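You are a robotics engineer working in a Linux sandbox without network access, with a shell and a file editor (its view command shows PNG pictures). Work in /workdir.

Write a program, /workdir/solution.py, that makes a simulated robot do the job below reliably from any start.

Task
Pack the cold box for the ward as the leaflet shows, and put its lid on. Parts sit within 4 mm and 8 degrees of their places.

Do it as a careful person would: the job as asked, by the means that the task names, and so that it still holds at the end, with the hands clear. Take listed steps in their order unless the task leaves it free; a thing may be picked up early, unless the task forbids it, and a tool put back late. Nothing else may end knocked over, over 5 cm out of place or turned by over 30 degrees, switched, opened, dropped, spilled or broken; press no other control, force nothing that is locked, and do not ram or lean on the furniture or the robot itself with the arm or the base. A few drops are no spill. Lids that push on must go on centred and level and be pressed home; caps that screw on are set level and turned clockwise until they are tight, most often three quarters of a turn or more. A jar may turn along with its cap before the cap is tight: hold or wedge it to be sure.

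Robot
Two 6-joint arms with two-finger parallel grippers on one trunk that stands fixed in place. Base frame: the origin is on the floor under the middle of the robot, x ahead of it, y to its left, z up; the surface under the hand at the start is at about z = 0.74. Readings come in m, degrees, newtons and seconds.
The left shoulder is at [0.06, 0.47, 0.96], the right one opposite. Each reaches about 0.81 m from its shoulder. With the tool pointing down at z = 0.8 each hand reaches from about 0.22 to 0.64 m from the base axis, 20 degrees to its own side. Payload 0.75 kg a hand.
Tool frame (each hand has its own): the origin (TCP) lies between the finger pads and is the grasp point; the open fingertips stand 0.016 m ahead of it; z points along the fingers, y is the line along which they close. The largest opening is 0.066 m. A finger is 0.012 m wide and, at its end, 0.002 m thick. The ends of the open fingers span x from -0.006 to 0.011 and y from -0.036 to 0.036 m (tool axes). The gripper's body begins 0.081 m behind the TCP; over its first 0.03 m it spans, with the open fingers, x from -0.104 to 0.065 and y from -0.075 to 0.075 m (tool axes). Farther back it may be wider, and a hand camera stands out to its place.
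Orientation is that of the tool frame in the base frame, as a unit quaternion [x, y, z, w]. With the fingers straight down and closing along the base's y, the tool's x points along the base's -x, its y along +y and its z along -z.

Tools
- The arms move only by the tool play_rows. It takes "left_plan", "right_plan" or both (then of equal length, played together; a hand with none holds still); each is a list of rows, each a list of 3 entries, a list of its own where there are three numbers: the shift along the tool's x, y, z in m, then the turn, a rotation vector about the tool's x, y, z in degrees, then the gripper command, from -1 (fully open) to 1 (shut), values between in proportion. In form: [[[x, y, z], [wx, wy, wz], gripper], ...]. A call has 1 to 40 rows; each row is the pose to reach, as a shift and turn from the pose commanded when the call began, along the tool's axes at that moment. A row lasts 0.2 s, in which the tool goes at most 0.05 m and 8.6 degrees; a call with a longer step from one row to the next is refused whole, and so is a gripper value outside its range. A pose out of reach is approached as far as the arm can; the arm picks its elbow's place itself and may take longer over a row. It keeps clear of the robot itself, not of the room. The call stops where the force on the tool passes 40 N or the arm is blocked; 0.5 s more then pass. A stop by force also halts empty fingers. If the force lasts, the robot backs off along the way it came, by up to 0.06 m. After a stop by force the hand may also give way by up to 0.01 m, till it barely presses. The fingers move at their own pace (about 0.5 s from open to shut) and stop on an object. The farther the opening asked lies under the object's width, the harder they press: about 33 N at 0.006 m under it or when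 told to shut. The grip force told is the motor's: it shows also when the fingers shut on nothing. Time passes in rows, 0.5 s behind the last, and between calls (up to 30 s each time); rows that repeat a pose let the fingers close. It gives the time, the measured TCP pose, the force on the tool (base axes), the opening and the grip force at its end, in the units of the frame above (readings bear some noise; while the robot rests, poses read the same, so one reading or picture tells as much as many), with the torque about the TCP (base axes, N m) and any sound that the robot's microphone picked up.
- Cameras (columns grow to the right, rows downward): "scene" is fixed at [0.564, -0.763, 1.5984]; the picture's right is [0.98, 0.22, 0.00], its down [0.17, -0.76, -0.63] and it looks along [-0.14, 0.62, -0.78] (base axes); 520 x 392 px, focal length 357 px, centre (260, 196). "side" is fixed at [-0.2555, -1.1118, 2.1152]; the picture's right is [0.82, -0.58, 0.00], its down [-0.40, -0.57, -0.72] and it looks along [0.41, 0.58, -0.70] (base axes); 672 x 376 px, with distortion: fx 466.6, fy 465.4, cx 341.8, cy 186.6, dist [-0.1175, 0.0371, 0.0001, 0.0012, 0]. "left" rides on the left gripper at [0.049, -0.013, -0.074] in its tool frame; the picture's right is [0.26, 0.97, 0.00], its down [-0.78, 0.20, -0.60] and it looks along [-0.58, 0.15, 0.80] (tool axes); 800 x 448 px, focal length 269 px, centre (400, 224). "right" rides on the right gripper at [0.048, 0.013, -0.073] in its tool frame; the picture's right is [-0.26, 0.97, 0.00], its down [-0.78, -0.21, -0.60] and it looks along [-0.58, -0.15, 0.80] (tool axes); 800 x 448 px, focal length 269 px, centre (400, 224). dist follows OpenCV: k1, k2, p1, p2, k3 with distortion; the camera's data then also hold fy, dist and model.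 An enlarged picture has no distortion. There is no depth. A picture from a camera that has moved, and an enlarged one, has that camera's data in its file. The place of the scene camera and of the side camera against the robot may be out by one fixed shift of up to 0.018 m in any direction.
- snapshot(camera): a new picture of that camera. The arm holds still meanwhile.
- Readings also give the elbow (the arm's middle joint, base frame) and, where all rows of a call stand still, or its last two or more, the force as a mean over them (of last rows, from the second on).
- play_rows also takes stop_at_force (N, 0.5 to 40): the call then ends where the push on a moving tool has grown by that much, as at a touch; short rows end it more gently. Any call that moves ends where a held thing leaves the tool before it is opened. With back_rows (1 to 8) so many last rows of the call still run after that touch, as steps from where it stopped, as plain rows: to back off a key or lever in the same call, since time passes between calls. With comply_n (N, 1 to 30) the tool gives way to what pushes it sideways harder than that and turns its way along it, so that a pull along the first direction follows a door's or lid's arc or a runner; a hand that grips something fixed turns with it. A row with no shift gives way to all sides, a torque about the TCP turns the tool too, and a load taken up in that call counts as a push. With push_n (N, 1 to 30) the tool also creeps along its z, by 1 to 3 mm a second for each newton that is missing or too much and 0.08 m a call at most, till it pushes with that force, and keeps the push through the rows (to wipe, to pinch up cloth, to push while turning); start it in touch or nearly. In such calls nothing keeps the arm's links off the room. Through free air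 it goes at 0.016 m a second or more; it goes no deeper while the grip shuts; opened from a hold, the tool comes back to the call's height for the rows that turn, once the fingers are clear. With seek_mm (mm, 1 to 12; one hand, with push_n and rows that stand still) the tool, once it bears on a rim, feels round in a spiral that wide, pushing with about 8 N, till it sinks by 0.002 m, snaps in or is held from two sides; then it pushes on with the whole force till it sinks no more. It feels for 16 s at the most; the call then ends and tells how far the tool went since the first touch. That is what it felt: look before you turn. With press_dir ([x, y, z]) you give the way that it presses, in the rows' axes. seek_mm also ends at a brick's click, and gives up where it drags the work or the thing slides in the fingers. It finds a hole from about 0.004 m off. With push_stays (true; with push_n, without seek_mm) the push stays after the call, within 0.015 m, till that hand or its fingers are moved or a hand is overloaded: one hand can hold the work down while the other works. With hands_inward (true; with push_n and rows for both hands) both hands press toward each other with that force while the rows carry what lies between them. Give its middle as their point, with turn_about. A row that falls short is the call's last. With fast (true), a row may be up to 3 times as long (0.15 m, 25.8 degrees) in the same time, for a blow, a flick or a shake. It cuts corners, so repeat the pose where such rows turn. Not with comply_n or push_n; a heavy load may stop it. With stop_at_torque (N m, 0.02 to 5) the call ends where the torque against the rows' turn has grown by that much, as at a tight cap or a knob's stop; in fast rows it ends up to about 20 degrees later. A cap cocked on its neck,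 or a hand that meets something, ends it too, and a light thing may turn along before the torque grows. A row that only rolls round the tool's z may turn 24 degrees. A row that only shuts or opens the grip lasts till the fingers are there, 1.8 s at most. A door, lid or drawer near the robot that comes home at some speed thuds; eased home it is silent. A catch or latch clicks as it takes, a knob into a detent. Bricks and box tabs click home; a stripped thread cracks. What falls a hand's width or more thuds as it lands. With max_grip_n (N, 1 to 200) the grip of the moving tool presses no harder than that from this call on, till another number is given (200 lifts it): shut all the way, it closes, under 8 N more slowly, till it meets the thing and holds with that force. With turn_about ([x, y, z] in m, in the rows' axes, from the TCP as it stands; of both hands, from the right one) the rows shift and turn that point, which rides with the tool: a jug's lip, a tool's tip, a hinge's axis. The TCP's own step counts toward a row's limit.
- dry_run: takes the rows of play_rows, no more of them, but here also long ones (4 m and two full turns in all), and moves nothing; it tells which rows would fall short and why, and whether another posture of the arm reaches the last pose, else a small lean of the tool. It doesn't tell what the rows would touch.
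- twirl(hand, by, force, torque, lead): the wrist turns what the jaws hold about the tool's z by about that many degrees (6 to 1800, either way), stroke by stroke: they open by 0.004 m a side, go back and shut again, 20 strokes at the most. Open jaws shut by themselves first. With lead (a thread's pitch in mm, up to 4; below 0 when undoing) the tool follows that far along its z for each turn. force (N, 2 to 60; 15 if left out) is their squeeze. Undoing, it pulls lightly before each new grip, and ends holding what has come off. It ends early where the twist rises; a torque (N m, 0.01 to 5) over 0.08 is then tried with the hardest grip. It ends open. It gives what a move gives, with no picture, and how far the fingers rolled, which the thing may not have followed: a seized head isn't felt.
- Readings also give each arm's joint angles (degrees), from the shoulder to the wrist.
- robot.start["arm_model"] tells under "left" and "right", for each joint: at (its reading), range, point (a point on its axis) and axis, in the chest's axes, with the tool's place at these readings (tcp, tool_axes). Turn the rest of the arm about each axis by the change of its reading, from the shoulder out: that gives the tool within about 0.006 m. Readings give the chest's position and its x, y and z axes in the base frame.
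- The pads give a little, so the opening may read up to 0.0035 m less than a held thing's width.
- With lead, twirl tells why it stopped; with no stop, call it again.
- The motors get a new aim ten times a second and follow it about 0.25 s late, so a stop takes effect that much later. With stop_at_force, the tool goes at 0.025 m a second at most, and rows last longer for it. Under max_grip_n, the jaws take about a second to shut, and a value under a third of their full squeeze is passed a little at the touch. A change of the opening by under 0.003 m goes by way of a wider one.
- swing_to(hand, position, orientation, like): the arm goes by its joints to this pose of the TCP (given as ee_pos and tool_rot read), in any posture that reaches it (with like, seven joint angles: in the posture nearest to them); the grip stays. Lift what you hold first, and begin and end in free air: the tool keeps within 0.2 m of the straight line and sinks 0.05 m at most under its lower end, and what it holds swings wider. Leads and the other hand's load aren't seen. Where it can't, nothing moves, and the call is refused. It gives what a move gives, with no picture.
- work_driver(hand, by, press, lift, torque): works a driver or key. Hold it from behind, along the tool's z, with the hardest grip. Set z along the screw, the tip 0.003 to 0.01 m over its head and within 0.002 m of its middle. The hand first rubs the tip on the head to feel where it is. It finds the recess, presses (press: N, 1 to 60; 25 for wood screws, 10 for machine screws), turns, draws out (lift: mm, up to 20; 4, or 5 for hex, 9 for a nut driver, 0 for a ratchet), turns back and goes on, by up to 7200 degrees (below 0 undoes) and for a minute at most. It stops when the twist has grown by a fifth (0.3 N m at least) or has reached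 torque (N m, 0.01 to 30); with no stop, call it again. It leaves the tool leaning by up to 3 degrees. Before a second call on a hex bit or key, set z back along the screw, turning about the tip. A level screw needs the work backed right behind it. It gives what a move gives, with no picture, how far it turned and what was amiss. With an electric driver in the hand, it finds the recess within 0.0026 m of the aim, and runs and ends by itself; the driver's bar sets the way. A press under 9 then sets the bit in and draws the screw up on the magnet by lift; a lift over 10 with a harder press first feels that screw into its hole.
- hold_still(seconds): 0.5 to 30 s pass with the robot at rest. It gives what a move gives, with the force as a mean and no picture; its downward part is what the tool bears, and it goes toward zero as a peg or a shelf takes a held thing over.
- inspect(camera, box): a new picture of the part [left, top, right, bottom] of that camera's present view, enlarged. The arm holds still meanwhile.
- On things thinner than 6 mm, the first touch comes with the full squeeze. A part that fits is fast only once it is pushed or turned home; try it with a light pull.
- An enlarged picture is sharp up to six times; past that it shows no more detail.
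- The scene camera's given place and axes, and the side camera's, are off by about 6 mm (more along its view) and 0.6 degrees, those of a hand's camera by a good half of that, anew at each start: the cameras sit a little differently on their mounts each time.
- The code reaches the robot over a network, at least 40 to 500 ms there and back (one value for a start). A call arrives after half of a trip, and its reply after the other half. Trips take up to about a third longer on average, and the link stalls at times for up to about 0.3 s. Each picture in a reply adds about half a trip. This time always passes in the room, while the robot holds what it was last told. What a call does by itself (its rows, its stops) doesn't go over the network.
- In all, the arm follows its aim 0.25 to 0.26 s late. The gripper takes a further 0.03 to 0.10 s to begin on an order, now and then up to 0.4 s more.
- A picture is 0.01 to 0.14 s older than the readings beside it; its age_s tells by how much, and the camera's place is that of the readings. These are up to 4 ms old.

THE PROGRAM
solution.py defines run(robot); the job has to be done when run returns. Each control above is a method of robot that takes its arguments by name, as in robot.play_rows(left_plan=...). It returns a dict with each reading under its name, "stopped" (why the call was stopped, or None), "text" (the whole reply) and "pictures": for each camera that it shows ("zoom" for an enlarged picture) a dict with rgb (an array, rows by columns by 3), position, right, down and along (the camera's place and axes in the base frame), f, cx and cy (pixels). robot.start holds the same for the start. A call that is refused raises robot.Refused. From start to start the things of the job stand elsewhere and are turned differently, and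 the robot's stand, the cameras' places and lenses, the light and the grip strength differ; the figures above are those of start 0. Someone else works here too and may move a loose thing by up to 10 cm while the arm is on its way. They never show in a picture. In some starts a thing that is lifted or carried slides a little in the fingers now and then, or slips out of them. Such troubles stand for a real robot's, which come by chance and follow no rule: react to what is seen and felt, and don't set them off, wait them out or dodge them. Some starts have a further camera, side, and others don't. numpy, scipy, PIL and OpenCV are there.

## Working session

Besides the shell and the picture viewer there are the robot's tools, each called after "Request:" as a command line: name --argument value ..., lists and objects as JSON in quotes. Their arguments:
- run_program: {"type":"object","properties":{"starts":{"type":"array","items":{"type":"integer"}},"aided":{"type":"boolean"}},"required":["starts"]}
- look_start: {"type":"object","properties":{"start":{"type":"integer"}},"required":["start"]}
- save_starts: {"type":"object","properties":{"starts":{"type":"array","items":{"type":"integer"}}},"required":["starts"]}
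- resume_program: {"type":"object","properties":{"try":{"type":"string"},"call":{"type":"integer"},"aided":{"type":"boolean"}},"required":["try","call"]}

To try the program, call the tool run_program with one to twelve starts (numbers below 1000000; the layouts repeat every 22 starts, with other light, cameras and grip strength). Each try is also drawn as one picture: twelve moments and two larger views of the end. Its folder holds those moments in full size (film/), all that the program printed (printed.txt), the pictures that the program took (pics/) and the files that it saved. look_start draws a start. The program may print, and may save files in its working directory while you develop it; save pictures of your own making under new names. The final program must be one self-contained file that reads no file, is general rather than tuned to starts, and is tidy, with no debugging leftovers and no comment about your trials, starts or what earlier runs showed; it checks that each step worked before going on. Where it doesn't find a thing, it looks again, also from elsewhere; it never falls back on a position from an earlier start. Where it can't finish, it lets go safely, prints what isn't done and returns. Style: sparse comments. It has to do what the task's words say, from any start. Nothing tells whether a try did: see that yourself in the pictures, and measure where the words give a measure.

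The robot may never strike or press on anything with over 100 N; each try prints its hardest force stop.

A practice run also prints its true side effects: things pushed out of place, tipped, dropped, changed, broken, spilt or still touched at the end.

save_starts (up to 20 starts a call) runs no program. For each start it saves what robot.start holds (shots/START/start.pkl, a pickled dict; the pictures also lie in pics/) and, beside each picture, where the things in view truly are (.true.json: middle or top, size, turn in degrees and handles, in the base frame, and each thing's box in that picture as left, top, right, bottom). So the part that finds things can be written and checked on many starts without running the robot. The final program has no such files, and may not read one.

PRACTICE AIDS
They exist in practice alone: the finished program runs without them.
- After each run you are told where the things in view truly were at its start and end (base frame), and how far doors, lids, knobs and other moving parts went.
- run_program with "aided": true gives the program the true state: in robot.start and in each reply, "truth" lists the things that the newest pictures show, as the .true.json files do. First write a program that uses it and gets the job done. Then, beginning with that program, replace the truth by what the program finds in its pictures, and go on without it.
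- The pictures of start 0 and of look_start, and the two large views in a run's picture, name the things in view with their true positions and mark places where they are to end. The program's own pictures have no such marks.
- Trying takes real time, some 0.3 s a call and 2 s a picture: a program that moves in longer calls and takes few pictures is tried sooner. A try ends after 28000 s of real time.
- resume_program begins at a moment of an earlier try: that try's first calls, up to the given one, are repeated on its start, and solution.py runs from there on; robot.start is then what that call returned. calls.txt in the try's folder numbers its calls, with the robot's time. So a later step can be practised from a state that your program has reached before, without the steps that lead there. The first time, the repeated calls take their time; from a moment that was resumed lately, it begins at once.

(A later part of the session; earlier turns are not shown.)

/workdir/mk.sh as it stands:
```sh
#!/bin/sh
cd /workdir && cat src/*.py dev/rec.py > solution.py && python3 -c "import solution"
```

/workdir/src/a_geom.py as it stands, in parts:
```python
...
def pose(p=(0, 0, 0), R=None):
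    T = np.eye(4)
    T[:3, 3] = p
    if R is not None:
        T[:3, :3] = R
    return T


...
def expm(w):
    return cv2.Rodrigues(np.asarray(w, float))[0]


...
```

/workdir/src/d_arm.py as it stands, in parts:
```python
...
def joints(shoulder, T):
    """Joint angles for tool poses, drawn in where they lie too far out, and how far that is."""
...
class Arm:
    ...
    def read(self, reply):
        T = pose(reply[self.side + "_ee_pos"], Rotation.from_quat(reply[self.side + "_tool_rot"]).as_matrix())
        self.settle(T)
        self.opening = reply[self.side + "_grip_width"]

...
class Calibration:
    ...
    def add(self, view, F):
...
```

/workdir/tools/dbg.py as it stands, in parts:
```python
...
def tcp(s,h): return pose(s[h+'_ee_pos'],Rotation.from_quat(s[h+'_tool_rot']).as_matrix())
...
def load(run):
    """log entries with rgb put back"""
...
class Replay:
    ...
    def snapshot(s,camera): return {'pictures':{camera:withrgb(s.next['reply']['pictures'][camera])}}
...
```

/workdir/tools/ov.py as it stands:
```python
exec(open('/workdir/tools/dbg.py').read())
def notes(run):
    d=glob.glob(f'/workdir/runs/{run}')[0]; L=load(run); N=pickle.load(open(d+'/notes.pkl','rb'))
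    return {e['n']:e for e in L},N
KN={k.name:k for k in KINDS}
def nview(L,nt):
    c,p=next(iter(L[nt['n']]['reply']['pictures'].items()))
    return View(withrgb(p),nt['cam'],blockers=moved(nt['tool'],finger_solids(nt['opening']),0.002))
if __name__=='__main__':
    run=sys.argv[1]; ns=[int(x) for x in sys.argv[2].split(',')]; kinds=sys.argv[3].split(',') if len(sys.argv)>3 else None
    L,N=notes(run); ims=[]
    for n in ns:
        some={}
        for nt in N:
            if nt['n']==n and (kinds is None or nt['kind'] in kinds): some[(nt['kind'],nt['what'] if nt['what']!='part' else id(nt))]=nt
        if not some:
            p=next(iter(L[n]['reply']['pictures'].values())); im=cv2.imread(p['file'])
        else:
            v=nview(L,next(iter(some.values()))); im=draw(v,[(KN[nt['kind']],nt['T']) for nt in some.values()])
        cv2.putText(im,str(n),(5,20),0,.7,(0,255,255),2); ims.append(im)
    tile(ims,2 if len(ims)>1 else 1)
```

```bash
cd /workdir && grep -E "MOVE|grasp|STOPPED" runs/016_start16/debug.txt | cut -c1-160; python3 - <<'EOF'
import pickle,glob,numpy as np
for d in sorted(glob.glob('runs/01[3-6]*')):
    try: L=pickle.load(open(d+'/log.pkl','rb'))
    except: continue
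    for e in L:
        r=e['reply']
        for h in('left','right'):
            if e['call']=='play_rows' and h+'_plan' in e['args'] and (r[h+'_joint angles'][1]>62): print(d[5:],e['n'],h,r[h+'_joint angles'],r[h+'_contact_force'],r[h+'_ee_pos'], 'short' if 'short' in r['text'] else '')
EOF
```

```text
 21 MOVE cold box left at [0.542 0.016 0.79 ] a13 p15 c0.4 > [0.33 0.  ] tilt 0 yaw 30 t=49
 26   grasp err [-1.2 -1.1 0.1 mm 0.1 0.2 0.0 deg]
 33 MOVE cool pack right at [ 0.548 -0.331  0.782] a0 p-7 c1.1  t=88
 39   grasp err [-1.2 0.9 0.1 mm -0.2 0.1 -0.0 deg]
 71 MOVE cool pack right at [ 0.406 -0.405  0.746] a1 p82 c21.1 > [ 0.26 -0.35] tilt 90 yaw 59 t=152
 76   grasp err [1.0 -0.1 -0.7 mm -0.0 0.2 0.3 deg]
 86 MOVE cool pack right at [ 0.28  -0.319  0.748] a0 p52 c10.9 > [ 0.34 -0.2 ] tilt 0 yaw 150 t=187
 90   grasp err [0.3 0.4 -1.2 mm 0.4 -0.0 0.1 deg]
100 MOVE cool pack right at [ 0.341 -0.198  0.778] a12 p22 c2.6  t=217
105   grasp err [-0.3 -1.2 0.7 mm -0.3 -0.1 -0.3 deg]
153 MOVE vial insert left at [0.639 0.34  0.781] a9 p7 c1.5  t=306
158   grasp err [0.0 1.1 2.2 mm -0.3 0.4 -0.1 deg]
184 MOVE vial left at [0.375 0.224 0.769] a21 p0 c0.5  t=366
186 MOVE vial left at [0.31  0.147 0.769] a20 p0 c0.5  t=373
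190   grasp err [-0.7 0.6 0.0 mm 0.2 0.1 -0.3 deg]
206 MOVE vial right at [ 0.448 -0.104  0.77 ] a2 p0 c0.7  t=408
212   grasp err [0.4 2.1 -0.1 mm -0.1 0.2 -0.2 deg]
226 MOVE vial left at [0.723 0.144 0.757] a11 p-127 c23.0 > [0.49 0.47] tilt 90 yaw -90 t=448
232   grasp err [0.3 -0.5 -11.9 mm -0.3 0.1 -0.1 deg]
233 MOVE vial left at [0.727 0.144 0.756] a23 p135 c24.0 > [0.49 0.43] tilt 90 yaw -90 t=467
239   grasp err [-0.1 1.0 -4.5 mm 0.1 0.0 -0.3 deg]
249 MOVE vial left at [0.494 0.399 0.757] a0 p52 c9.2 > [0.49 0.44] tilt 0 yaw -120 t=503
253   grasp err [1.1 -0.9 0.3 mm -0.3 0.3 -0.3 deg]
263 MOVE vial left at [0.492 0.44  0.772] a8 p0 c0.5  t=535
267   grasp err [0.7 -0.3 0.2 mm -0.1 0.2 0.1 deg]
283 MOVE logger left at [0.407 0.33  0.773] a3 p7 c0.5  t=572
288   grasp err [-1.8 0.4 -0.5 mm -0.1 -0.2 -0.1 deg]
311 MOVE lid right at [ 0.575 -0.227  0.771] a5 p7 c0.2  t=621
317   grasp err [-0.5 0.7 0.6 mm -0.1 -0.1 -0.2 deg]
013_start1 184 right [36.3, 67.5, 0.0, 38.7, 40.2, 62.1, 96.0] [-10.2, -7.5, 2.5] [0.5088, 0.0005, 0.7807] 
013_start1 185 right [36.3, 67.8, 0.0, 38.1, 40.1, 62.4, 96.0] [-10.9, -8.2, 2.0] [0.5089, 0.0009, 0.7804] 
013_start1 186 right [36.3, 63.9, 0.0, 38.1, 38.8, 65.6, 98.5] [1.5, -0.1, -5.0] [0.508, 0.0007, 0.8196] 
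013_start1 234 left [42.1, 63.7, 0.0, 24.6, 6.7, 95.0, 64.3] [0.9, 0.5, 1.2] [0.4776, 0.0612, 0.851] 
013_start1 238 left [42.0, 63.7, 0.0, 25.8, 6.9, 94.0, 63.6] [-9.7, 8.0, 0.2] [0.4775, 0.062, 0.8442] 
013_start1 306 left [42.2, 62.5, 0.0, 27.4, 6.6, 92.9, 63.3] [4.3, -3.4, 0.7] [0.4774, 0.0608, 0.8482] 
013_start1 318 left [42.2, 62.1, 0.0, 27.8, 6.6, 92.7, 63.5] [-1.9, 2.4, 0.6] [0.4773, 0.0612, 0.8499] 
013_start1 361 left [41.8, 62.1, 0.0, 28.0, 7.0, 92.8, 63.0] [1.2, -0.3, 2.1] [0.4779, 0.0631, 0.849] 
013_start17 215 right [75.7, 67.2, 0.0, 31.3, -22.8, 105.6, 133.7] [-0.6, -0.1, 2.0] [0.2601, 0.0126, 0.8101] 
013_start17 290 right [80.0, 67.3, 0.0, 20.9, -25.5, 123.7, 141.4] [2.1, 4.2, -0.4] [0.2158, 0.0038, 0.877] 
013_start17 312 right [78.0, 63.9, 0.0, 41.2, -24.4, 111.6, 112.6] [0.0, -3.2, 2.5] [0.2327, -0.0262, 0.8161] short
013_start17 313 right [78.0, 63.9, 0.0, 41.2, -24.4, 111.6, 112.6] [-1.0, -3.3, 3.9] [0.2327, -0.0262, 0.816] short
016_start1 171 left [39.4, 62.3, 0.0, 41.5, 1.5, 61.3, -4.7] [-4.3, 3.9, 2.3] [0.5487, 0.0627, 0.7824] 
016_start10 162 left [31.1, 64.6, 0.0, 37.9, -0.8, 64.2, 1.1] [-12.3, 7.7, 2.9] [0.6057, 0.1444, 0.7756] 
016_start10 163 left [30.7, 63.9, 0.0, 38.6, -0.8, 63.3, 0.8] [13.5, -8.1, -3.8] [0.6095, 0.1464, 0.7802] 
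016_start10 164 left [30.7, 63.9, 0.0, 38.3, -0.7, 64.1, 0.7] [-3.7, 1.7, -0.1] [0.6085, 0.1475, 0.781] 
016_start10 180 left [45.0, 62.1, 0.0, 46.3, -34.2, 34.6, 46.4] [-8.4, 8.9, 2.5] [0.6029, 0.0173, 0.8124] 
016_start10 181 left [44.3, 70.4, 0.0, 32.9, -29.8, 38.6, 40.8] [-11.0, 10.3, 3.0] [0.6201, 0.0107, 0.7951] short
016_start10 182 left [44.2, 70.6, 0.0, 32.7, -29.7, 38.6, 40.7] [-10.7, 10.7, 2.5] [0.6204, 0.0111, 0.7934] short
016_start10 187 left [44.5, 68.8, 0.0, 40.6, -44.9, 28.6, 55.2] [-9.3, 10.7, 3.8] [0.6256, 0.0079, 0.7912] 
016_start10 188 left [44.5, 68.9, 0.0, 40.4, -44.2, 28.6, 54.6] [-10.1, 8.4, 3.4] [0.6258, 0.0081, 0.7911] 
016_start10 189 left [44.4, 64.3, 0.0, 41.4, -39.8, 31.1, 49.7] [9.9, -11.2, -5.3] [0.6267, 0.0081, 0.8321] 
016_start10 193 left [18.0, 62.1, 0.0, 52.9, 50.5, 85.8, -117.5] [-9.9, 4.4, 2.9] [0.5115, 0.1617, 0.7999] 
016_start10 194 left [18.1, 64.3, 0.0, 50.7, 51.5, 86.0, -118.2] [-10.2, 4.5, 8.3] [0.5138, 0.158, 0.7916] 
016_start10 195 left [18.1, 64.4, 0.0, 50.0, 51.5, 86.6, -118.3] [-8.7, 3.1, 0.8] [0.5145, 0.1573, 0.7938] 
016_start10 196 left [18.1, 64.4, 0.0, 50.0, 51.6, 86.4, -118.3] [2.6, -0.9, -0.7] [0.5148, 0.1571, 0.7938] 
016_start11 104 left [37.0, 63.3, 0.0, 36.6, -0.3, 56.5, 1.7] [-12.7, 7.7, 1.7] [0.5955, 0.0676, 0.8063] 
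016_start11 105 left [36.9, 63.6, 0.0, 36.2, -0.3, 56.5, 1.7] [-0.9, 0.8, 1.6] [0.5967, 0.0672, 0.8057] 
016_start11 188 right [33.6, 67.2, 0.0, 31.0, -1.7, 47.2, 3.7] [-27.7, -17.2, 7.9] [0.6538, -0.0807, 0.8139] 
016_start11 189 right [33.5, 67.6, 0.0, 31.8, -1.8, 46.8, 3.4] [8.6, 6.4, -0.5] [0.6524, -0.0832, 0.8042] 
016_start11 194 right [36.6, 64.1, 0.0, 44.2, -20.5, 35.9, 33.8] [-11.4, -8.8, 2.0] [0.6465, -0.0852, 0.7885] 
016_start11 195 right [36.6, 64.4, 0.0, 43.5, -21.2, 36.4, 34.0] [-10.2, -7.0, 4.1] [0.6483, -0.0864, 0.7892] 
016_start12 287 left [61.5, 64.5, 0.0, 42.8, -37.5, 52.0, 78.4] [-7.5, 12.5, 2.0] [0.4604, -0.0667, 0.7903] 
016_start12 288 left [61.5, 64.6, 0.0, 42.7, -37.6, 52.0, 78.0] [-5.9, 10.2, 4.9] [0.4611, -0.067, 0.7906] 
016_start16 230 left [29.2, 63.2, 0.0, 46.3, -16.5, 32.4, -131.7] [-10.9, 6.2, 2.0] [0.6875, 0.1539, 0.7896] 
016_start16 231 left [28.8, 70.3, 0.0, 35.4, -14.6, 35.9, -134.2] [-12.4, 7.0, 2.2] [0.7021, 0.1509, 0.7708] short
016_start16 232 left [28.8, 70.6, 0.0, 35.1, -14.6, 35.9, -134.2] [-13.1, 6.8, 2.8] [0.7022, 0.1508, 0.7698] short
016_start16 238 left [29.5, 70.1, 0.0, 39.5, -27.7, 28.1, 58.5] [-13.0, 7.4, 3.3] [0.7108, 0.1514, 0.7681] short
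016_start16 239 left [29.5, 70.1, 0.0, 39.4, -27.7, 28.1, 58.4] [-10.8, 7.2, 4.0] [0.711, 0.1515, 0.7682] short
016_start16 240 left [29.5, 70.7, 0.0, 38.1, -27.3, 29.1, 58.0] [-1.8, 0.7, 1.2] [0.7125, 0.1521, 0.7682] 
016_start16 241 left [29.5, 66.4, 0.0, 39.4, -25.0, 32.0, 55.3] [6.1, -3.8, -5.6] [0.7126, 0.1523, 0.8054] 
016_start6 247 left [21.6, 65.1, 0.0, 40.9, 14.3, 49.4, 149.5] [-12.9, 5.7, 2.1] [0.6694, 0.1884, 0.7731] 
016_start6 248 left [21.7, 65.2, 0.0, 40.5, 13.9, 49.5, 149.9] [-11.5, 5.5, 2.6] [0.6698, 0.188, 0.7728] 
016_start6 249 left [21.9, 62.2, 0.0, 38.7, 12.9, 54.2, 151.4] [3.8, -1.0, -4.2] [0.6705, 0.186, 0.8131] 
016_start6 292 left [13.5, 64.8, 0.0, 33.9, 12.4, 77.8, -69.1] [4.6, -1.5, 1.0] [0.6401, 0.2879, 0.7942] 
016_start6 293 left [13.5, 64.7, 0.0, 34.3, 12.4, 77.2, -69.1] [10.8, -1.9, 5.1] [0.6405, 0.2874, 0.7933] 
016_start6 294 left [13.5, 62.3, 0.0, 31.3, 12.2, 82.6, -67.9] [0.6, 1.3, -3.5] [0.6395, 0.2872, 0.8329] 
016_start9 237 right [14.8, 64.4, 0.0, 35.9, 15.4, 70.5, -81.6] [-14.5, -4.4, 0.7] [0.651, -0.2624, 0.7918] 
016_start9 238 right [14.8, 64.5, 0.0, 35.6, 15.4, 70.8, -81.3] [-11.7, -2.8, 3.6] [0.6508, -0.2617, 0.7925] 
```

```bash
cd /workdir && python3 tools/ov.py 016_start11 186,192 vial; python3 - <<'EOF'
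import pickle
L=pickle.load(open('/workdir/runs/016_start11/log.pkl','rb'))
for e in L:
    if e['n'] in(186,192): print(e['n'],[(t['name'],t['centre'],t['size'],t['yaw'],t['tilt']) for t in e['reply'].get('truth',[])])
    if e['n'] in(187,188,189): print(e['n'],[[round(x*1e3,1) for x in r[0]]+[round(x,1) for x in r[1]] for r in e['args']['right_plan']])
EOF
```

```text
Traceback (most recent call last):
  File "<stdin>", line 4, in <module>
KeyError: 'size'
```

View /workdir/view/a.png

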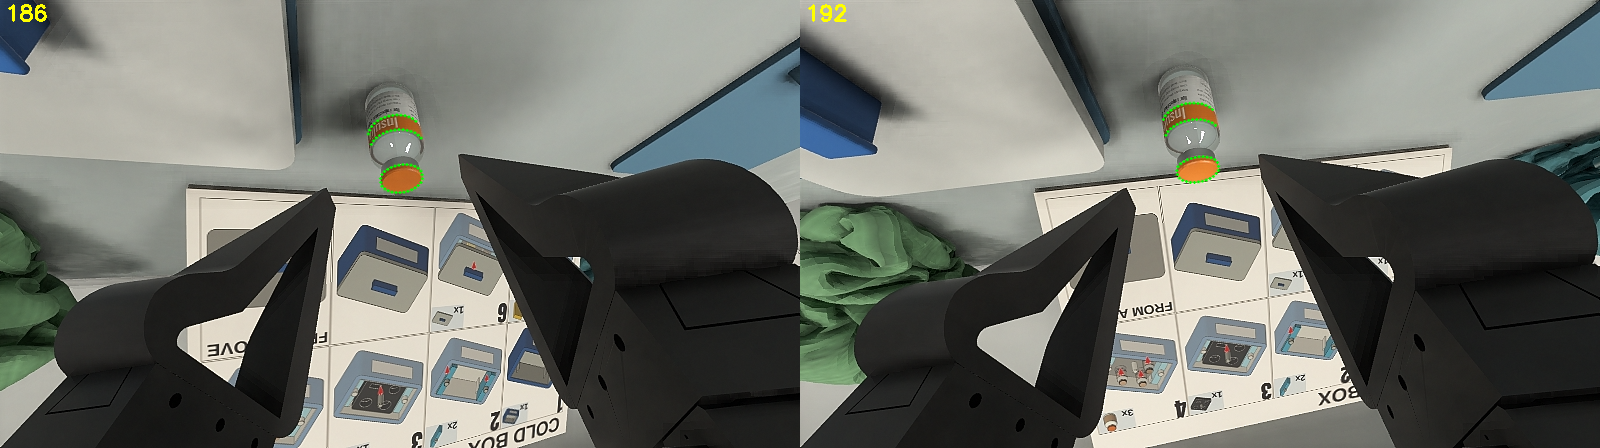

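```bash
cd /workdir && cat > /tmp/a.py <<'EOF'
exec(open('/workdir/tools/dbg.py').read())
L={e['n']:e for e in pickle.load(open('/workdir/runs/016_start11/log.pkl','rb'))}
sh=np.add(L[0]['reply']['chest position'],L[0]['reply']['arm_model']['right']['point'][1])
for n in (187,188,189):
    e=L[n]; print(n,[[round(x*1e3,1) for x in r[0]]+[round(x,1) for x in r[1]] for r in e['args']['right_plan']])
    T=tcp(e['reply'],'right'); print('  ik of reading',joints(sh,T), e['reply']['right_joint angles'], e['reply']['t'])
T=tcp(L[187]['reply'],'right')
for r in L[188]['args']['right_plan']: print(joints(sh,T@pose(r[0],expm(np.radians(r[1])))))
print(L[188]['reply']['text'][600:]); print(L[189]['reply']['text'][600:])
EOF
python3 /tmp/a.py
```

```text
187 [[-1.5, -0.9, 3.4, 0.1, 0.1, -0.1], [-2.9, -3.2, 11.5, 0.2, 0.1, -0.1], [-4.2, -5.3, 19.6, 0.2, 0.1, 0.1], [-4.8, -5.5, 23.3, 0.2, 0.1, 0.1]]
  ik of reading (array([33.7474, 59.1898, 45.1246, -1.9109, 42.9821,  4.2006]), np.float64(0.0)) [33.7, 59.3, 0.0, 45.0, -2.0, 43.0, 4.3] 326.9
188 [[0.2, -0.2, 2.6, 0.0, 0.0, -0.0], [0.6, -0.7, 9.0, 0.0, 0.0, -0.0], [1.2, -1.3, 17.4, 0.1, 0.0, -0.0], [1.7, -1.9, 25.8, 0.1, 0.1, -0.0], [2.2, -2.3, 32.2, 0.1, 0.1, -0.1], [2.4, -2.5, 34.8, 0.1, 0.1, -0.1]]
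  ik of reading (array([33.5988, 67.0003, 31.418 , -1.692 , 46.865 ,  3.7648]), np.float64(0.0)) [33.6, 67.2, 0.0, 31.0, -1.7, 47.2, 3.7] 328.9
189 [[3.0, -0.2, 2.3, 0.0, 0.4, -0.0], [9.0, -0.8, 7.2, 0.1, 1.1, -0.0], [14.4, -1.4, 12.0, 0.1, 1.7, -0.0], [17.3, -1.9, 15.3, 0.2, 2.0, -0.0], [18.9, -2.1, 16.9, 0.2, 2.1, -0.0]]
  ik of reading (array([33.526 , 67.5644, 31.8531, -1.8581, 46.675 ,  3.5844]), np.float64(0.0)) [33.5, 67.6, 0.0, 31.8, -1.8, 46.8, 3.4] 330.7
(array([33.7261, 59.7946, 44.3626, -1.9   , 43.1457,  4.169 ]), np.float64(0.0))
(array([33.6734, 61.3542, 42.3531, -1.8702, 43.6112,  4.0862]), np.float64(0.0))
(array([33.6056, 63.5038, 39.4766, -1.825 , 44.3583,  3.9689]), np.float64(0.0))
(array([33.5389, 65.8357, 36.2117, -1.771 , 45.3111,  3.8377]), np.float64(0.0))
(array([33.4881, 67.8032, 33.3356, -1.7217, 46.2345,  3.724 ]), np.float64(0.0))
(array([33.4679, 68.6475, 32.0662, -1.6995, 46.6656,  3.6743]), np.float64(0.0))
bow: [0.3075, -0.3077, 1.0207]
right joints allow a turn about the tool's z of: [170.0, -180.0]
chest position: [-0.0001, -0.0001, 0.96]
chest axes: [[1.0, 0.0, 0.0], [0.0, 1.0, 0.0], [0.0, 0.0, 1.0]]
.3093, -0.3035, 1.0196]
right joints allow a turn about the tool's z of: [170.0, -180.0]
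chest position: [-0.0001, -0.0001, 0.96]
chest axes: [[1.0, 0.0, 0.0], [0.0, 1.0, 0.0], [0.0, 0.0, 1.0]]
stops so far: 1, the hardest at 40 N
stopped in row 5 (right hand): the force on the tool passed its limit at 40 N (the readings are from after the stop); the commanded pose is now the measured one
```

```bash
cd /workdir && cat > solution.py <<'EOF'
def run(robot):
    r=robot.snapshot(camera='right'); print(r['text'])
    for cam in ('scene','side'):
        try:
            p=robot.snapshot(camera=cam)['pictures'][cam]
            import numpy as np
            d=np.array([0.62,-0.1,0.84])-p['position']; z=d@p['along']; u=p['cx']+p['f']*(d@p['right'])/z; v=p['cy']+p['f']*(d@p['down'])/z
            robot.inspect(camera=cam,box=[int(u-70),int(v-55),int(u+70),int(v+45)])
        except Exception as e: print(e)
EOF
sed -n 186,192p runs/016_start11/calls.txt | cut -c1-150
```

```text
186 325.2 s snapshot
187 326.9 s play_rows
188 328.9 s play_rows
189 330.7 s play_rows
190 332.8 s play_rows
191 336.9 s play_rows
192 337.2 s snapshot
```

Request:
resume_program --try "016_start11" --call 188 --aided true

```text
start 11: the program ran to its end; ended at 331 s after 5 calls; force stops 0; side effects: none; picture: runs/017_start11/film.png
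truly, at the start (base frame, m): cold box middle [0.41, 0.018, 0.79], turned -3.0 degrees; vial insert middle [0.65, 0.034, 0.776], turned -2.0 degrees; insulin vial middle [0.545, 0.4, 0.769], turned 153.0 degrees; insulin vial middle [0.648, -0.089, 0.769], turned -39.0 degrees; insulin vial middle [0.595, 0.191, 0.775], turned -52.0 degrees; temperature logger middle [0.377, 0.253, 0.77], turned -119.0 degrees; cool pack middle [0.502, -0.433, 0.777], turned 102.0 degrees; cool pack middle [0.576, -0.34, 0.783], turned -84.0 degrees; cold box lid middle [0.58, -0.219, 0.769], turned 0.0 degrees; cold dose board middle [0.575, 0.235, 0.749], turned -90.0 degrees; cool pack board middle [0.575, -0.275, 0.743], turned -90.0 degrees
truly, at the end (base frame, m): cold box middle [0.31, 0.004, 0.79], turned 12.0 degrees; vial insert middle [0.312, 0.003, 0.792], turned 12.0 degrees; insulin vial middle [0.276, 0.025, 0.793], turned 86.0 degrees; insulin vial middle [0.648, -0.089, 0.769], turned -39.0 degrees; insulin vial middle [0.29, -0.033, 0.793], turned -114.0 degrees; temperature logger middle [0.377, 0.253, 0.77], turned -119.0 degrees; cool pack middle [0.234, -0.01, 0.793], turned -168.0 degrees; cool pack middle [0.388, 0.023, 0.793], turned 12.0 degrees; cold box lid middle [0.58, -0.219, 0.769], turned 0.0 degrees; cold box leaflet middle [0.848, -0.017, 0.873], turned -91.0 degrees; cool pack board middle [0.575, -0.275, 0.743], turned -90.0 degrees; cold dose board middle [0.575, 0.235, 0.749], turned -90.0 degrees; green t-shirt middle [0.832, -0.443, 0.786], its own corners (two of the hem, then the upper outer ends) [[0.733, -0.401, 0.742], [0.765, -0.419, 0.741], [0.735, -0.483, 0.77], [0.735, -0.469, 0.744]], the middle of its top edge [0.89, -0.465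, 0.819], 12% lying open
taken
```

```bash
cd /workdir && ./mk.sh && wc -l src/*.py && ls runs | tail -20 && ls runs/017_start11/pics | tail -20
```

```text
  181 src/a_geom.py
  244 src/b_vision.py
  244 src/c_parts.py
  352 src/d_arm.py
  226 src/e_scene.py
  317 src/f_plan.py
  455 src/g_job.py
 2019 total
014_start0
015_start0
015_start1
015_start17
015_start2
015_start5
015_start9
016_start1
016_start10
016_start11
016_start12
016_start16
016_start2
016_start3
016_start4
016_start6
016_start7
016_start8
016_start9
017_start11
224_right.json
224_right.png
225_scene.json
225_scene.png
226_zoom.json
226_zoom.png
227_side.json
227_side.png
228_zoom.json
228_zoom.png
```

```bash
cd /workdir && cat src/a_geom.py src/b_vision.py
```

```text
"""Packs the cold box as its leaflet shows: cool packs, insert, vials, logger, lid."""
import contextlib
import functools
import itertools

import cv2
import numpy as np
from scipy.spatial import ConvexHull
from scipy.spatial.transform import Rotation

TABLE = 0.74
UP = np.array([0.0, 0.0, 1.0])
norm = np.linalg.norm


# ---------------------------------------------------------------- geometry

def pose(p=(0, 0, 0), R=None):
    T = np.eye(4)
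    T[:3, 3] = p
    if R is not None:
        T[:3, :3] = R
    return T


def rot(axis, deg):
    c, s = np.cos(np.radians(deg)), np.sin(np.radians(deg))
    i, j = {"x": (1, 2), "y": (2, 0), "z": (0, 1)}[axis]
    T = np.zeros(np.shape(deg) + (4, 4)) + np.eye(4)
    T[..., i, i] = T[..., j, j] = c
    T[..., j, i], T[..., i, j] = s, -s
    return T


def at(x, y, z, yaw=0.0):
    return pose((x, y, z)) @ rot("z", yaw)


def inv(T):
    return pose(-T[:3, :3].T @ T[:3, 3], T[:3, :3].T)


def xf(T, P):
    if T.ndim > 2:
        return np.asarray(P) @ T[..., :3, :3].swapaxes(-1, -2) + T[..., None, :3, 3]
    return np.asarray(P) @ T[:3, :3].T + T[:3, 3]


def expm(w):
    return cv2.Rodrigues(np.asarray(w, float))[0]


def logm(R):
    return Rotation.from_matrix(R).as_rotvec()


def shifted(T, d):
    T = T.copy()
    T[..., :3, 3] += d
    return T


def raised(T, dz):
    return shifted(T, np.multiply.outer(dz, UP))


def backed(T, d):
    return shifted(T, -d * T[..., :3, 2])


def blend(A, B, t):
    return pose(A[:3, 3] + t * (B[:3, 3] - A[:3, 3]), expm(t * logm(B[:3, :3] @ A[:3, :3].T)) @ A[:3, :3])


def gap(A, B):
    """Distance in m and angle in degrees between two poses."""
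    return norm(A[:3, 3] - B[:3, 3]), np.degrees(norm(logm(A[:3, :3] @ B[:3, :3].T)))


def yaw_of(T):
    return np.degrees(np.arctan2(T[1, 0] - T[0, 1], T[0, 0] + T[1, 1]))


def tilt_of(T):
    return np.degrees(np.arccos(np.clip(T[..., 2, 2], -1, 1)))


def wrap(deg):
    return (deg + 180) % 360 - 180


def unit(v):
    return v / np.maximum(norm(v, axis=-1, keepdims=True), 1e-12)


def turned(T, point, a, b):
    """A pose turned about one of its own points, so that its direction a comes to lie along b."""
    a = T[:3, :3] @ a
    R = expm(unit(np.cross(a, b)) * np.arccos(np.clip(a @ b, -1, 1))) @ T[:3, :3]
    return pose(xf(T, point) - R @ point, R)


def ring(r, z, n=40, x=0.0, y=0.0):
    a = np.arange(n) * 2 * np.pi / n
    return np.stack([x + r * np.cos(a), y + r * np.sin(a), np.full(n, z)], 1)


def rounded(hx, hy, r, z, x=0.0, y=0.0, n=5):
    out = []
    for k, (sx, sy) in enumerate([(1, 1), (-1, 1), (-1, -1), (1, -1)]):
        a = np.radians(90 * k + np.linspace(0, 90, n))
        out.append(np.stack([x + sx * (hx - r) + r * np.cos(a), y + sy * (hy - r) + r * np.sin(a), np.full(n, z)], 1))
    return np.vstack(out)


def subdivided(P, step=0.02):
    """A closed curve with further points on its long sides, and the side that each point lies on."""
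    sides = np.roll(P, -1, 0) - P
    pieces = 1 + (norm(sides, axis=1) / step).astype(int)
    k = np.repeat(np.arange(len(P)), pieces)
    return P[k] + ((np.arange(len(k)) - (np.cumsum(pieces) - pieces)[k]) / pieces[k])[:, None] * sides[k], k


def corners(lo, hi):
    return np.array(list(itertools.product(*zip(lo, hi))), float)


def filleted(hx, hy, z0, z1, r, fillet):
    layers = []
    for a in np.radians([0, 30, 60, 90]):
        inset, rise = fillet * (1 - np.sin(a)), fillet * (1 - np.cos(a))
        layers += [rounded(hx - inset, hy - inset, max(r - inset, 1e-5), z) for z in (z0 + rise, z1 - rise)]
    return np.vstack(layers)


def planes(P):
    """Half-spaces n.x + d <= 0 of the convex hull of the points."""
    return np.unique(ConvexHull(P).equations.round(6), axis=0)


def prism(hx, hy, z0, z1, r=0.0, x=0.0, y=0.0, n=5):
    return np.vstack([rounded(hx, hy, max(r, 1e-5), z, x, y, n) for z in (z0, z1)])


def drum(r, z0, z1):
    return np.vstack([ring(r, z0), ring(r, z1)])


def lattice(C, counts):
    """Points on the faces of a solid with eight corners."""
    t = np.stack(np.meshgrid(*[np.linspace(0, 1, n) for n in counts], indexing="ij"), -1).reshape(-1, 3)
    t = t[((t == 0) | (t == 1)).any(1)]
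    return np.where(corners((0, 0, 0), (1, 1, 1)) > 0, t[:, None], 1 - t[:, None]).prod(2) @ C


def distance(P, slabs):
    """Signed distance from points to upright slabs (hx, hy, z0, z1, corner radius, x, y)."""
    hx, hy, z0, z1, r, x, y = slabs.T
    dx, dy = np.abs(P[:, :1] - x) - hx + r, np.abs(P[:, 1:2] - y) - hy + r
    dz = np.maximum(z0 - P[:, 2:], P[:, 2:] - z1)
    flat = np.hypot(np.maximum(dx, 0), np.maximum(dy, 0)) + np.minimum(np.maximum(dx, dy), 0) - r
    return (np.hypot(np.maximum(flat, 0), np.maximum(dz, 0)) + np.minimum(np.maximum(flat, dz), 0)).min(1)


def moved(T, solids, grow=0.0):
    M = inv(T)
    return [S @ M - [0, 0, 0, grow] for S in solids]


def hidden(eye, P, solids, skip=0.0015):
    """Whether the sight line from the eye to each point passes through a solid."""
    out = np.zeros(len(P), bool)
    D = P - eye
    end = 1 - skip / norm(D, axis=1)
    for S in solids:
        a, b = S[:, :3] @ eye + S[:, 3], D @ S[:, :3].T
        t = -a / np.where(np.abs(b) < 1e-12, 1e-12, b)
        enter = np.maximum(np.where(b < 0, t, 0).max(1), 0)
        leave = np.minimum(np.where(b >= 0, t, 1).min(1), end)
        out |= enter < leave
    return out


# ---------------------------------------------------------------- pictures

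# Each colour is a stretch in the plane of log(R/G) and log(B/G), with its width.
COLOURS = {
    "blue": ((-0.12, 0.29), (-0.62, 0.52), 0.065),
    "cyan": ((-0.30, 0.10), (-0.72, 0.22), 0.035),
    "board": ((-0.19, 0.15), (-0.33, 0.21), 0.035),
    "yellow": ((0.08, -0.48), (0.19, -1.5), 0.09),
    "orange": ((0.23, -0.29), (0.6, -0.9), 0.1),
    "grey": ((-0.02, 0.02), (0.05, -0.04), 0.07),
}
BRIGHT = ("cyan", "yellow", "orange")
SHADES = {"foam": (0.0, 0.8), "dark": (0.0, 0.58), "black": (0.0, 0.42), "white": (0.55, 9.0)}


def chroma(rgb):
    L = np.log(rgb + 6.0)
    return L[..., 0] - L[..., 1], L[..., 2] - L[..., 1]


def white_point(rgb):
    """Tint and brightness of the grey surfaces in a picture."""
    x = rgb[::4, ::4].reshape(-1, 3).astype(np.float32)
    c = np.stack(chroma(x), 1)
    ok = (x.max(1) > 90) & (x.max(1) < 245) & (np.abs(c).max(1) < 0.25)
    if ok.sum() < 50:
        return np.array([0.0, -0.05, 150.0])
    return np.append(np.median(c[ok], 0), np.median(x[ok, 1]))


class View:
    def __init__(self, pic, T=None, white=None, blockers=()):
        self.rgb = np.asarray(pic["rgb"], np.float32)
        self.f, self.c = pic["f"], np.array([pic["cx"], pic["cy"]]) - 0.5
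        self.T = camera_pose(pic) if T is None else T
        self.white = white_point(self.rgb) if white is None else white
        self.blockers = list(blockers)
        self.size = np.array(self.rgb.shape[1::-1])
        self.smooth = cv2.GaussianBlur(self.rgb, (0, 0), 0.7)
        self.maps = {}

    @property
    def eye(self):
        return self.T[:3, 3]

    def project(self, P):
        Q = (np.asarray(P) - self.eye) @ self.T[:3, :3]
        return self.c + self.f * Q[..., :2] / np.maximum(Q[..., 2:], 1e-3)

    def depth(self, P):
        return (np.asarray(P) - self.eye) @ self.T[:3, 2]

    def rays(self, uv):
        d = (np.asarray(uv, float) - self.c) / self.f
        return np.concatenate([d, np.ones_like(d[..., :1])], -1) @ self.T[:3, :3].T

    def on_plane(self, uv, z):
        d = self.rays(uv)
        return self.eye + d * (z - self.eye[2]) / np.minimum(d[..., 2:], -1e-3)

    def inside(self, P, margin=3):
        uv = self.project(P)
        return (self.depth(P) > 0.02) & ((uv > margin) & (uv < self.size - 1 - margin)).all(-1)

    def sees(self, P, others=()):
        return self.inside(P) & ~hidden(self.eye, P, self.blockers + list(others))

    def likeness(self, rgb, name):
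        """How much pixels look like one of the colours named, allowing for channels that are burnt out."""
        out = [self.nearness(rgb, n) for n in name.split("|")]
        out += [self.nearness(rgb * (1 + np.clip(rgb - 225, 0, 25) / 80), n) for n in name.split("|") if n in BRIGHT]
        return np.max(out, 0)

    def nearness(self, rgb, name):
        u, v = chroma(rgb)
        if name == "glossy cyan":
            u, v = u - self.white[0], v - self.white[1]
            return np.clip((-u - 1.6 * v - 0.035 - 2 / (rgb[..., 1] + 6)) / 0.06, 0, 1) * (v > -0.06) * (u < -0.08)
        a, b, width = COLOURS.get(name, COLOURS["grey"])
        u, v, du, dv = u - self.white[0] - a[0], v - self.white[1] - a[1], b[0] - a[0], b[1] - a[1]
        t = np.clip((u * du + v * dv) / (du * du + dv * dv), 0, 1)
        light = rgb.max(-1) / self.white[2]
        if name in SHADES:
            width = width + 3.0 / (rgb[..., 1] + 6)
        p = np.exp(-((u - t * du) ** 2 + (v - t * dv) ** 2) / (2 * width ** 2))
        lo, hi = SHADES.get(name, (0.2, 9.0))
        return p * np.clip((light - lo) / 0.1 + 1, 0, 1) * np.clip((hi - light) / 0.1, 0, 1)

    def colour(self, name):
        if name not in self.maps:
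            self.maps[name] = self.likeness(self.smooth, name).astype(np.float32)
        return self.maps[name]


def camera_pose(pic):
    U, _, V = np.linalg.svd(np.stack([pic["right"], pic["down"], pic["along"]], 1))
    return pose(pic["position"], U @ V)


def sample(image, uv):
    uv = np.asarray(uv, np.float32)
    flat = uv.reshape(-1, uv.shape[-2], 2)
    out = cv2.remap(image, flat, None, cv2.INTER_LINEAR, borderMode=cv2.BORDER_REPLICATE)
    return out.reshape(uv.shape[:-1] + image.shape[2:])


# ---------------------------------------------------------------- fitting shapes to edges

class Edge:
    """The outline of a convex part, or a closed curve on a face (counter-clockwise about its normal)."""

    def __init__(self, points, inner, outer=None, normal=None, line=False, shade=0, extra=False, keep=None, glossy=False):
        self.points, self.inner, self.outer = np.asarray(points, float), inner, outer
        self.normal = None if normal is None else np.broadcast_to(np.asarray(normal, float), self.points.shape)
        self.line, self.shade, self.extra, self.keep, self.glossy = line, shade, extra, keep, glossy

    def samples(self, view, T, spacing):
        """Points in the part's frame, their pixels and the outward normals in the picture."""
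        order = np.arange(len(self.points))
        if self.normal is None:
            order = order[view.depth(xf(T, self.points)) > 0.005]
            if len(order) < 3:
                return np.zeros((0, 3)), np.zeros((0, 2)), np.zeros((0, 2))
            order = order[cv2.convexHull(view.project(xf(T, self.points[order])).astype(np.float32), returnPoints=False).ravel()[::-1]]
        A, source = subdivided(self.points[order])
        W, after = xf(T, A), np.roll(np.arange(len(A)), -1)
        uv, front = view.project(W), view.depth(W) > 0.005
        shown = np.clip(uv, 0, view.size)
        run = np.concatenate([[0], np.cumsum(norm(shown[after] - shown, axis=1) * (front & front[after]))])
        count = int(np.clip(run[-1] / spacing, 12, 220))
        s = (np.arange(count) + 0.5) * run[-1] / count
        k = np.clip(np.searchsorted(run, s) - 1, 0, len(A) - 1)
        P = A[k] + ((s - run[k]) / np.maximum(run[k + 1] - run[k], 1e-9))[:, None] * (A[after[k]] - A[k])
        d, sight = unit(uv[after[k]] - uv[k]), unit(xf(inv(T), view.eye) - P)
        ok = front[k] & front[after[k]] & (self.keep is None or self.keep(P, sight))
        if self.normal is not None:
            ok &= (sight * self.normal[source[k]]).sum(1) > 0.15
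        return P[ok], view.project(xf(T, P[ok])), np.stack([-d[ok, 1], d[ok, 0]], 1)


class Shape:
    def __init__(self, edges, solids, centre):
        self.edges, self.solids, self.centre = edges, solids, np.asarray(centre, float)


def find_steps(view, edge, uv, n, reach):
    """Offset along each normal at which the picture shows this edge, how clearly, and whether its colour spills over."""
    s = np.arange(-reach - 4, reach + 5.0)
    far = sample(view.smooth, uv[:, None] + np.arange(-reach - 4, reach + 15.0)[:, None] * n[:, None])
    C, spill = far[:, :len(s)], np.zeros(len(uv), bool)
    u, v = chroma(C)
    if edge.line:
        peak = cv2.GaussianBlur((C[..., 0] + C[..., 1]) / 2 - C[..., 2], (0, 0), 1.2, sigmaY=1e-3)[:, 3:-3]
        strength = np.maximum(peak[:, 1:-1], 0)
        score = np.clip(strength / 30, 0, 1) * np.clip((view.white[1] - v[:, 4:-4]) / 0.3, 0, 1)
    else:
        peak = norm(C[:, 4:-2] - C[:, 2:-4], axis=2)
        strength = peak[:, 1:-1]
        like = view.likeness(far if edge.glossy else C, edge.inner)
        score = 1.0
        if edge.glossy:
            gain = np.cumsum(1.4 * like - 0.4, 1)
            ahead = np.max([gain[:, 6 + k:len(s) - 2 + k] for k in range(13)], 0) - gain[:, 6:len(s) - 2]
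            score, spill, like = np.exp(-ahead / 1.5), like[:, reach + 7:reach + 10].mean(1) > 0.5, like[:, :len(s)]
        score = score * np.maximum(like[:, 2:-6], like[:, 1:-7])
        if edge.outer:
            score = score * view.likeness(C[:, 7:-1], edge.outer)
        elif not edge.shade:
            score = score * (1 - 0.9 * np.minimum(like[:, 8:], like[:, 6:-2]))
        if edge.shade:
            grey = C.mean(2)
            score = score * np.clip(edge.shade * (grey[:, 2:-6] - grey[:, 6:-2]) / (0.1 * grey[:, 4:-4] + 4), 0, 1)
        else:
            score = score * np.sqrt(np.clip(strength / (0.25 * C[:, 4:-4].mean(2) + 8), 0, 1))
        if edge.inner not in SHADES:
            strength = strength * np.hypot(u[:, 5:-3] - u[:, 3:-5], v[:, 5:-3] - v[:, 3:-5])
    a, b, c = peak[:, :-2], peak[:, 1:-1], peak[:, 2:]
    score = score * ((b >= a) & (b > c))
    rank = score * np.sqrt(strength) * np.exp(-0.5 * (s[4:-4] / (0.9 * reach)) ** 2)
    i, j = np.arange(len(uv)), rank.argmax(1)
    a, b, c = a[i, j], b[i, j], c[i, j]
    return s[4 + j] + np.clip(0.5 * (a - c) / np.minimum(a - 2 * b + c, -1e-6), -1, 1), score[i, j], spill


def measure(view, shape, T, reach, others=(), spacing=4):
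    """Visible edge points of a shape, where the picture shows them, their normals and weights."""
    solids = moved(T, shape.solids, -0.0017) + list(others)
    out = []
    for edge in shape.edges:
        P, uv, n = edge.samples(view, T, spacing)
        ok = view.sees(xf(T, P), solids)
        if ok.any():
            P, uv, n = P[ok], uv[ok], n[ok]
            offset, score, spill = find_steps(view, edge, uv, n, reach)
            if edge.glossy and edge.extra:
                score = score * (np.abs(unit(view.eye - xf(T, P)) @ T[:3, 0]) > 0.16)
            ok = (score > 0.2) | spill | (not edge.extra)
            out.append((P[ok], (uv + offset[:, None] * n)[ok], n[ok], 1.0 * (score[ok] > 0.2)))
    if not out:
        return np.zeros((0, 3)), np.zeros((0, 2)), np.zeros((0, 2)), np.zeros(0)
    return tuple(np.concatenate(x) for x in zip(*out))


class Fit:
    def __init__(self, T, count, total, info):
        self.T, self.count, self.total, self.info = T, count, total, info
        self.share = count / max(total, 1)
        self.merit = count * self.share ** 2

    def good(self, share=0.5, count=25):
        return self.share >= share and self.count >= count


def spread(shift, height, tilt, yaw):
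    """Information matrix of a pose that is known within so many m and degrees."""
    return np.diag(1 / np.array([shift, shift, height, *np.radians([tilt, tilt, yaw])]) ** 2)


def fit(views, shape, T, info, others=(), doubt=0.008, prior=None):
    """Pose of a shape that suits its edges in the views and a prior belief; T may be off by doubt."""
    prior = T if prior is None else prior
    widest = max(doubt * v.f / max(v.depth(xf(T, shape.centre)), 0.05) for v in views)
    for reach in [r for r in (40, 27, 18, 12, 8) if r < 1.25 * widest] + [5, 3, 3]:
        found = [(v,) + measure(v, shape, T, reach, others) for v in views]
        for _ in range(4):
            centre = xf(T, shape.centre)
            e = np.concatenate([centre - xf(prior, shape.centre), logm(T[:3, :3] @ prior[:3, :3].T)])
            H, g, count, total = info.copy(), -info @ e, 0, 0
            for view, P, target, n, w in found:
                W = xf(T, P)
                uv = view.project(W)
                r = (n * (target - uv)).sum(1)
                dz = -(n * (uv - view.c)).sum(1, keepdims=True)
                G = np.hstack([n * view.f, dz]) @ view.T[:3, :3].T / view.depth(W)[:, None]
                J = np.hstack([G, np.cross(W - centre, G)])
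                k = w / (1 + (r / (0.3 * reach)) ** 2) ** 2 / (0.5 * reach) ** 2
                H, g = H + (J.T * k) @ J, g + J.T @ (k * r)
                count, total = count + int(((np.abs(r) < 1.3) & (w > 0)).sum()), total + len(r)
            d = np.linalg.solve(H, g)
            R = expm(d[3:]) @ T[:3, :3]
            T = pose(centre + d[:3] - R @ shape.centre, R)
    return Fit(T, count, total, H - info)
```

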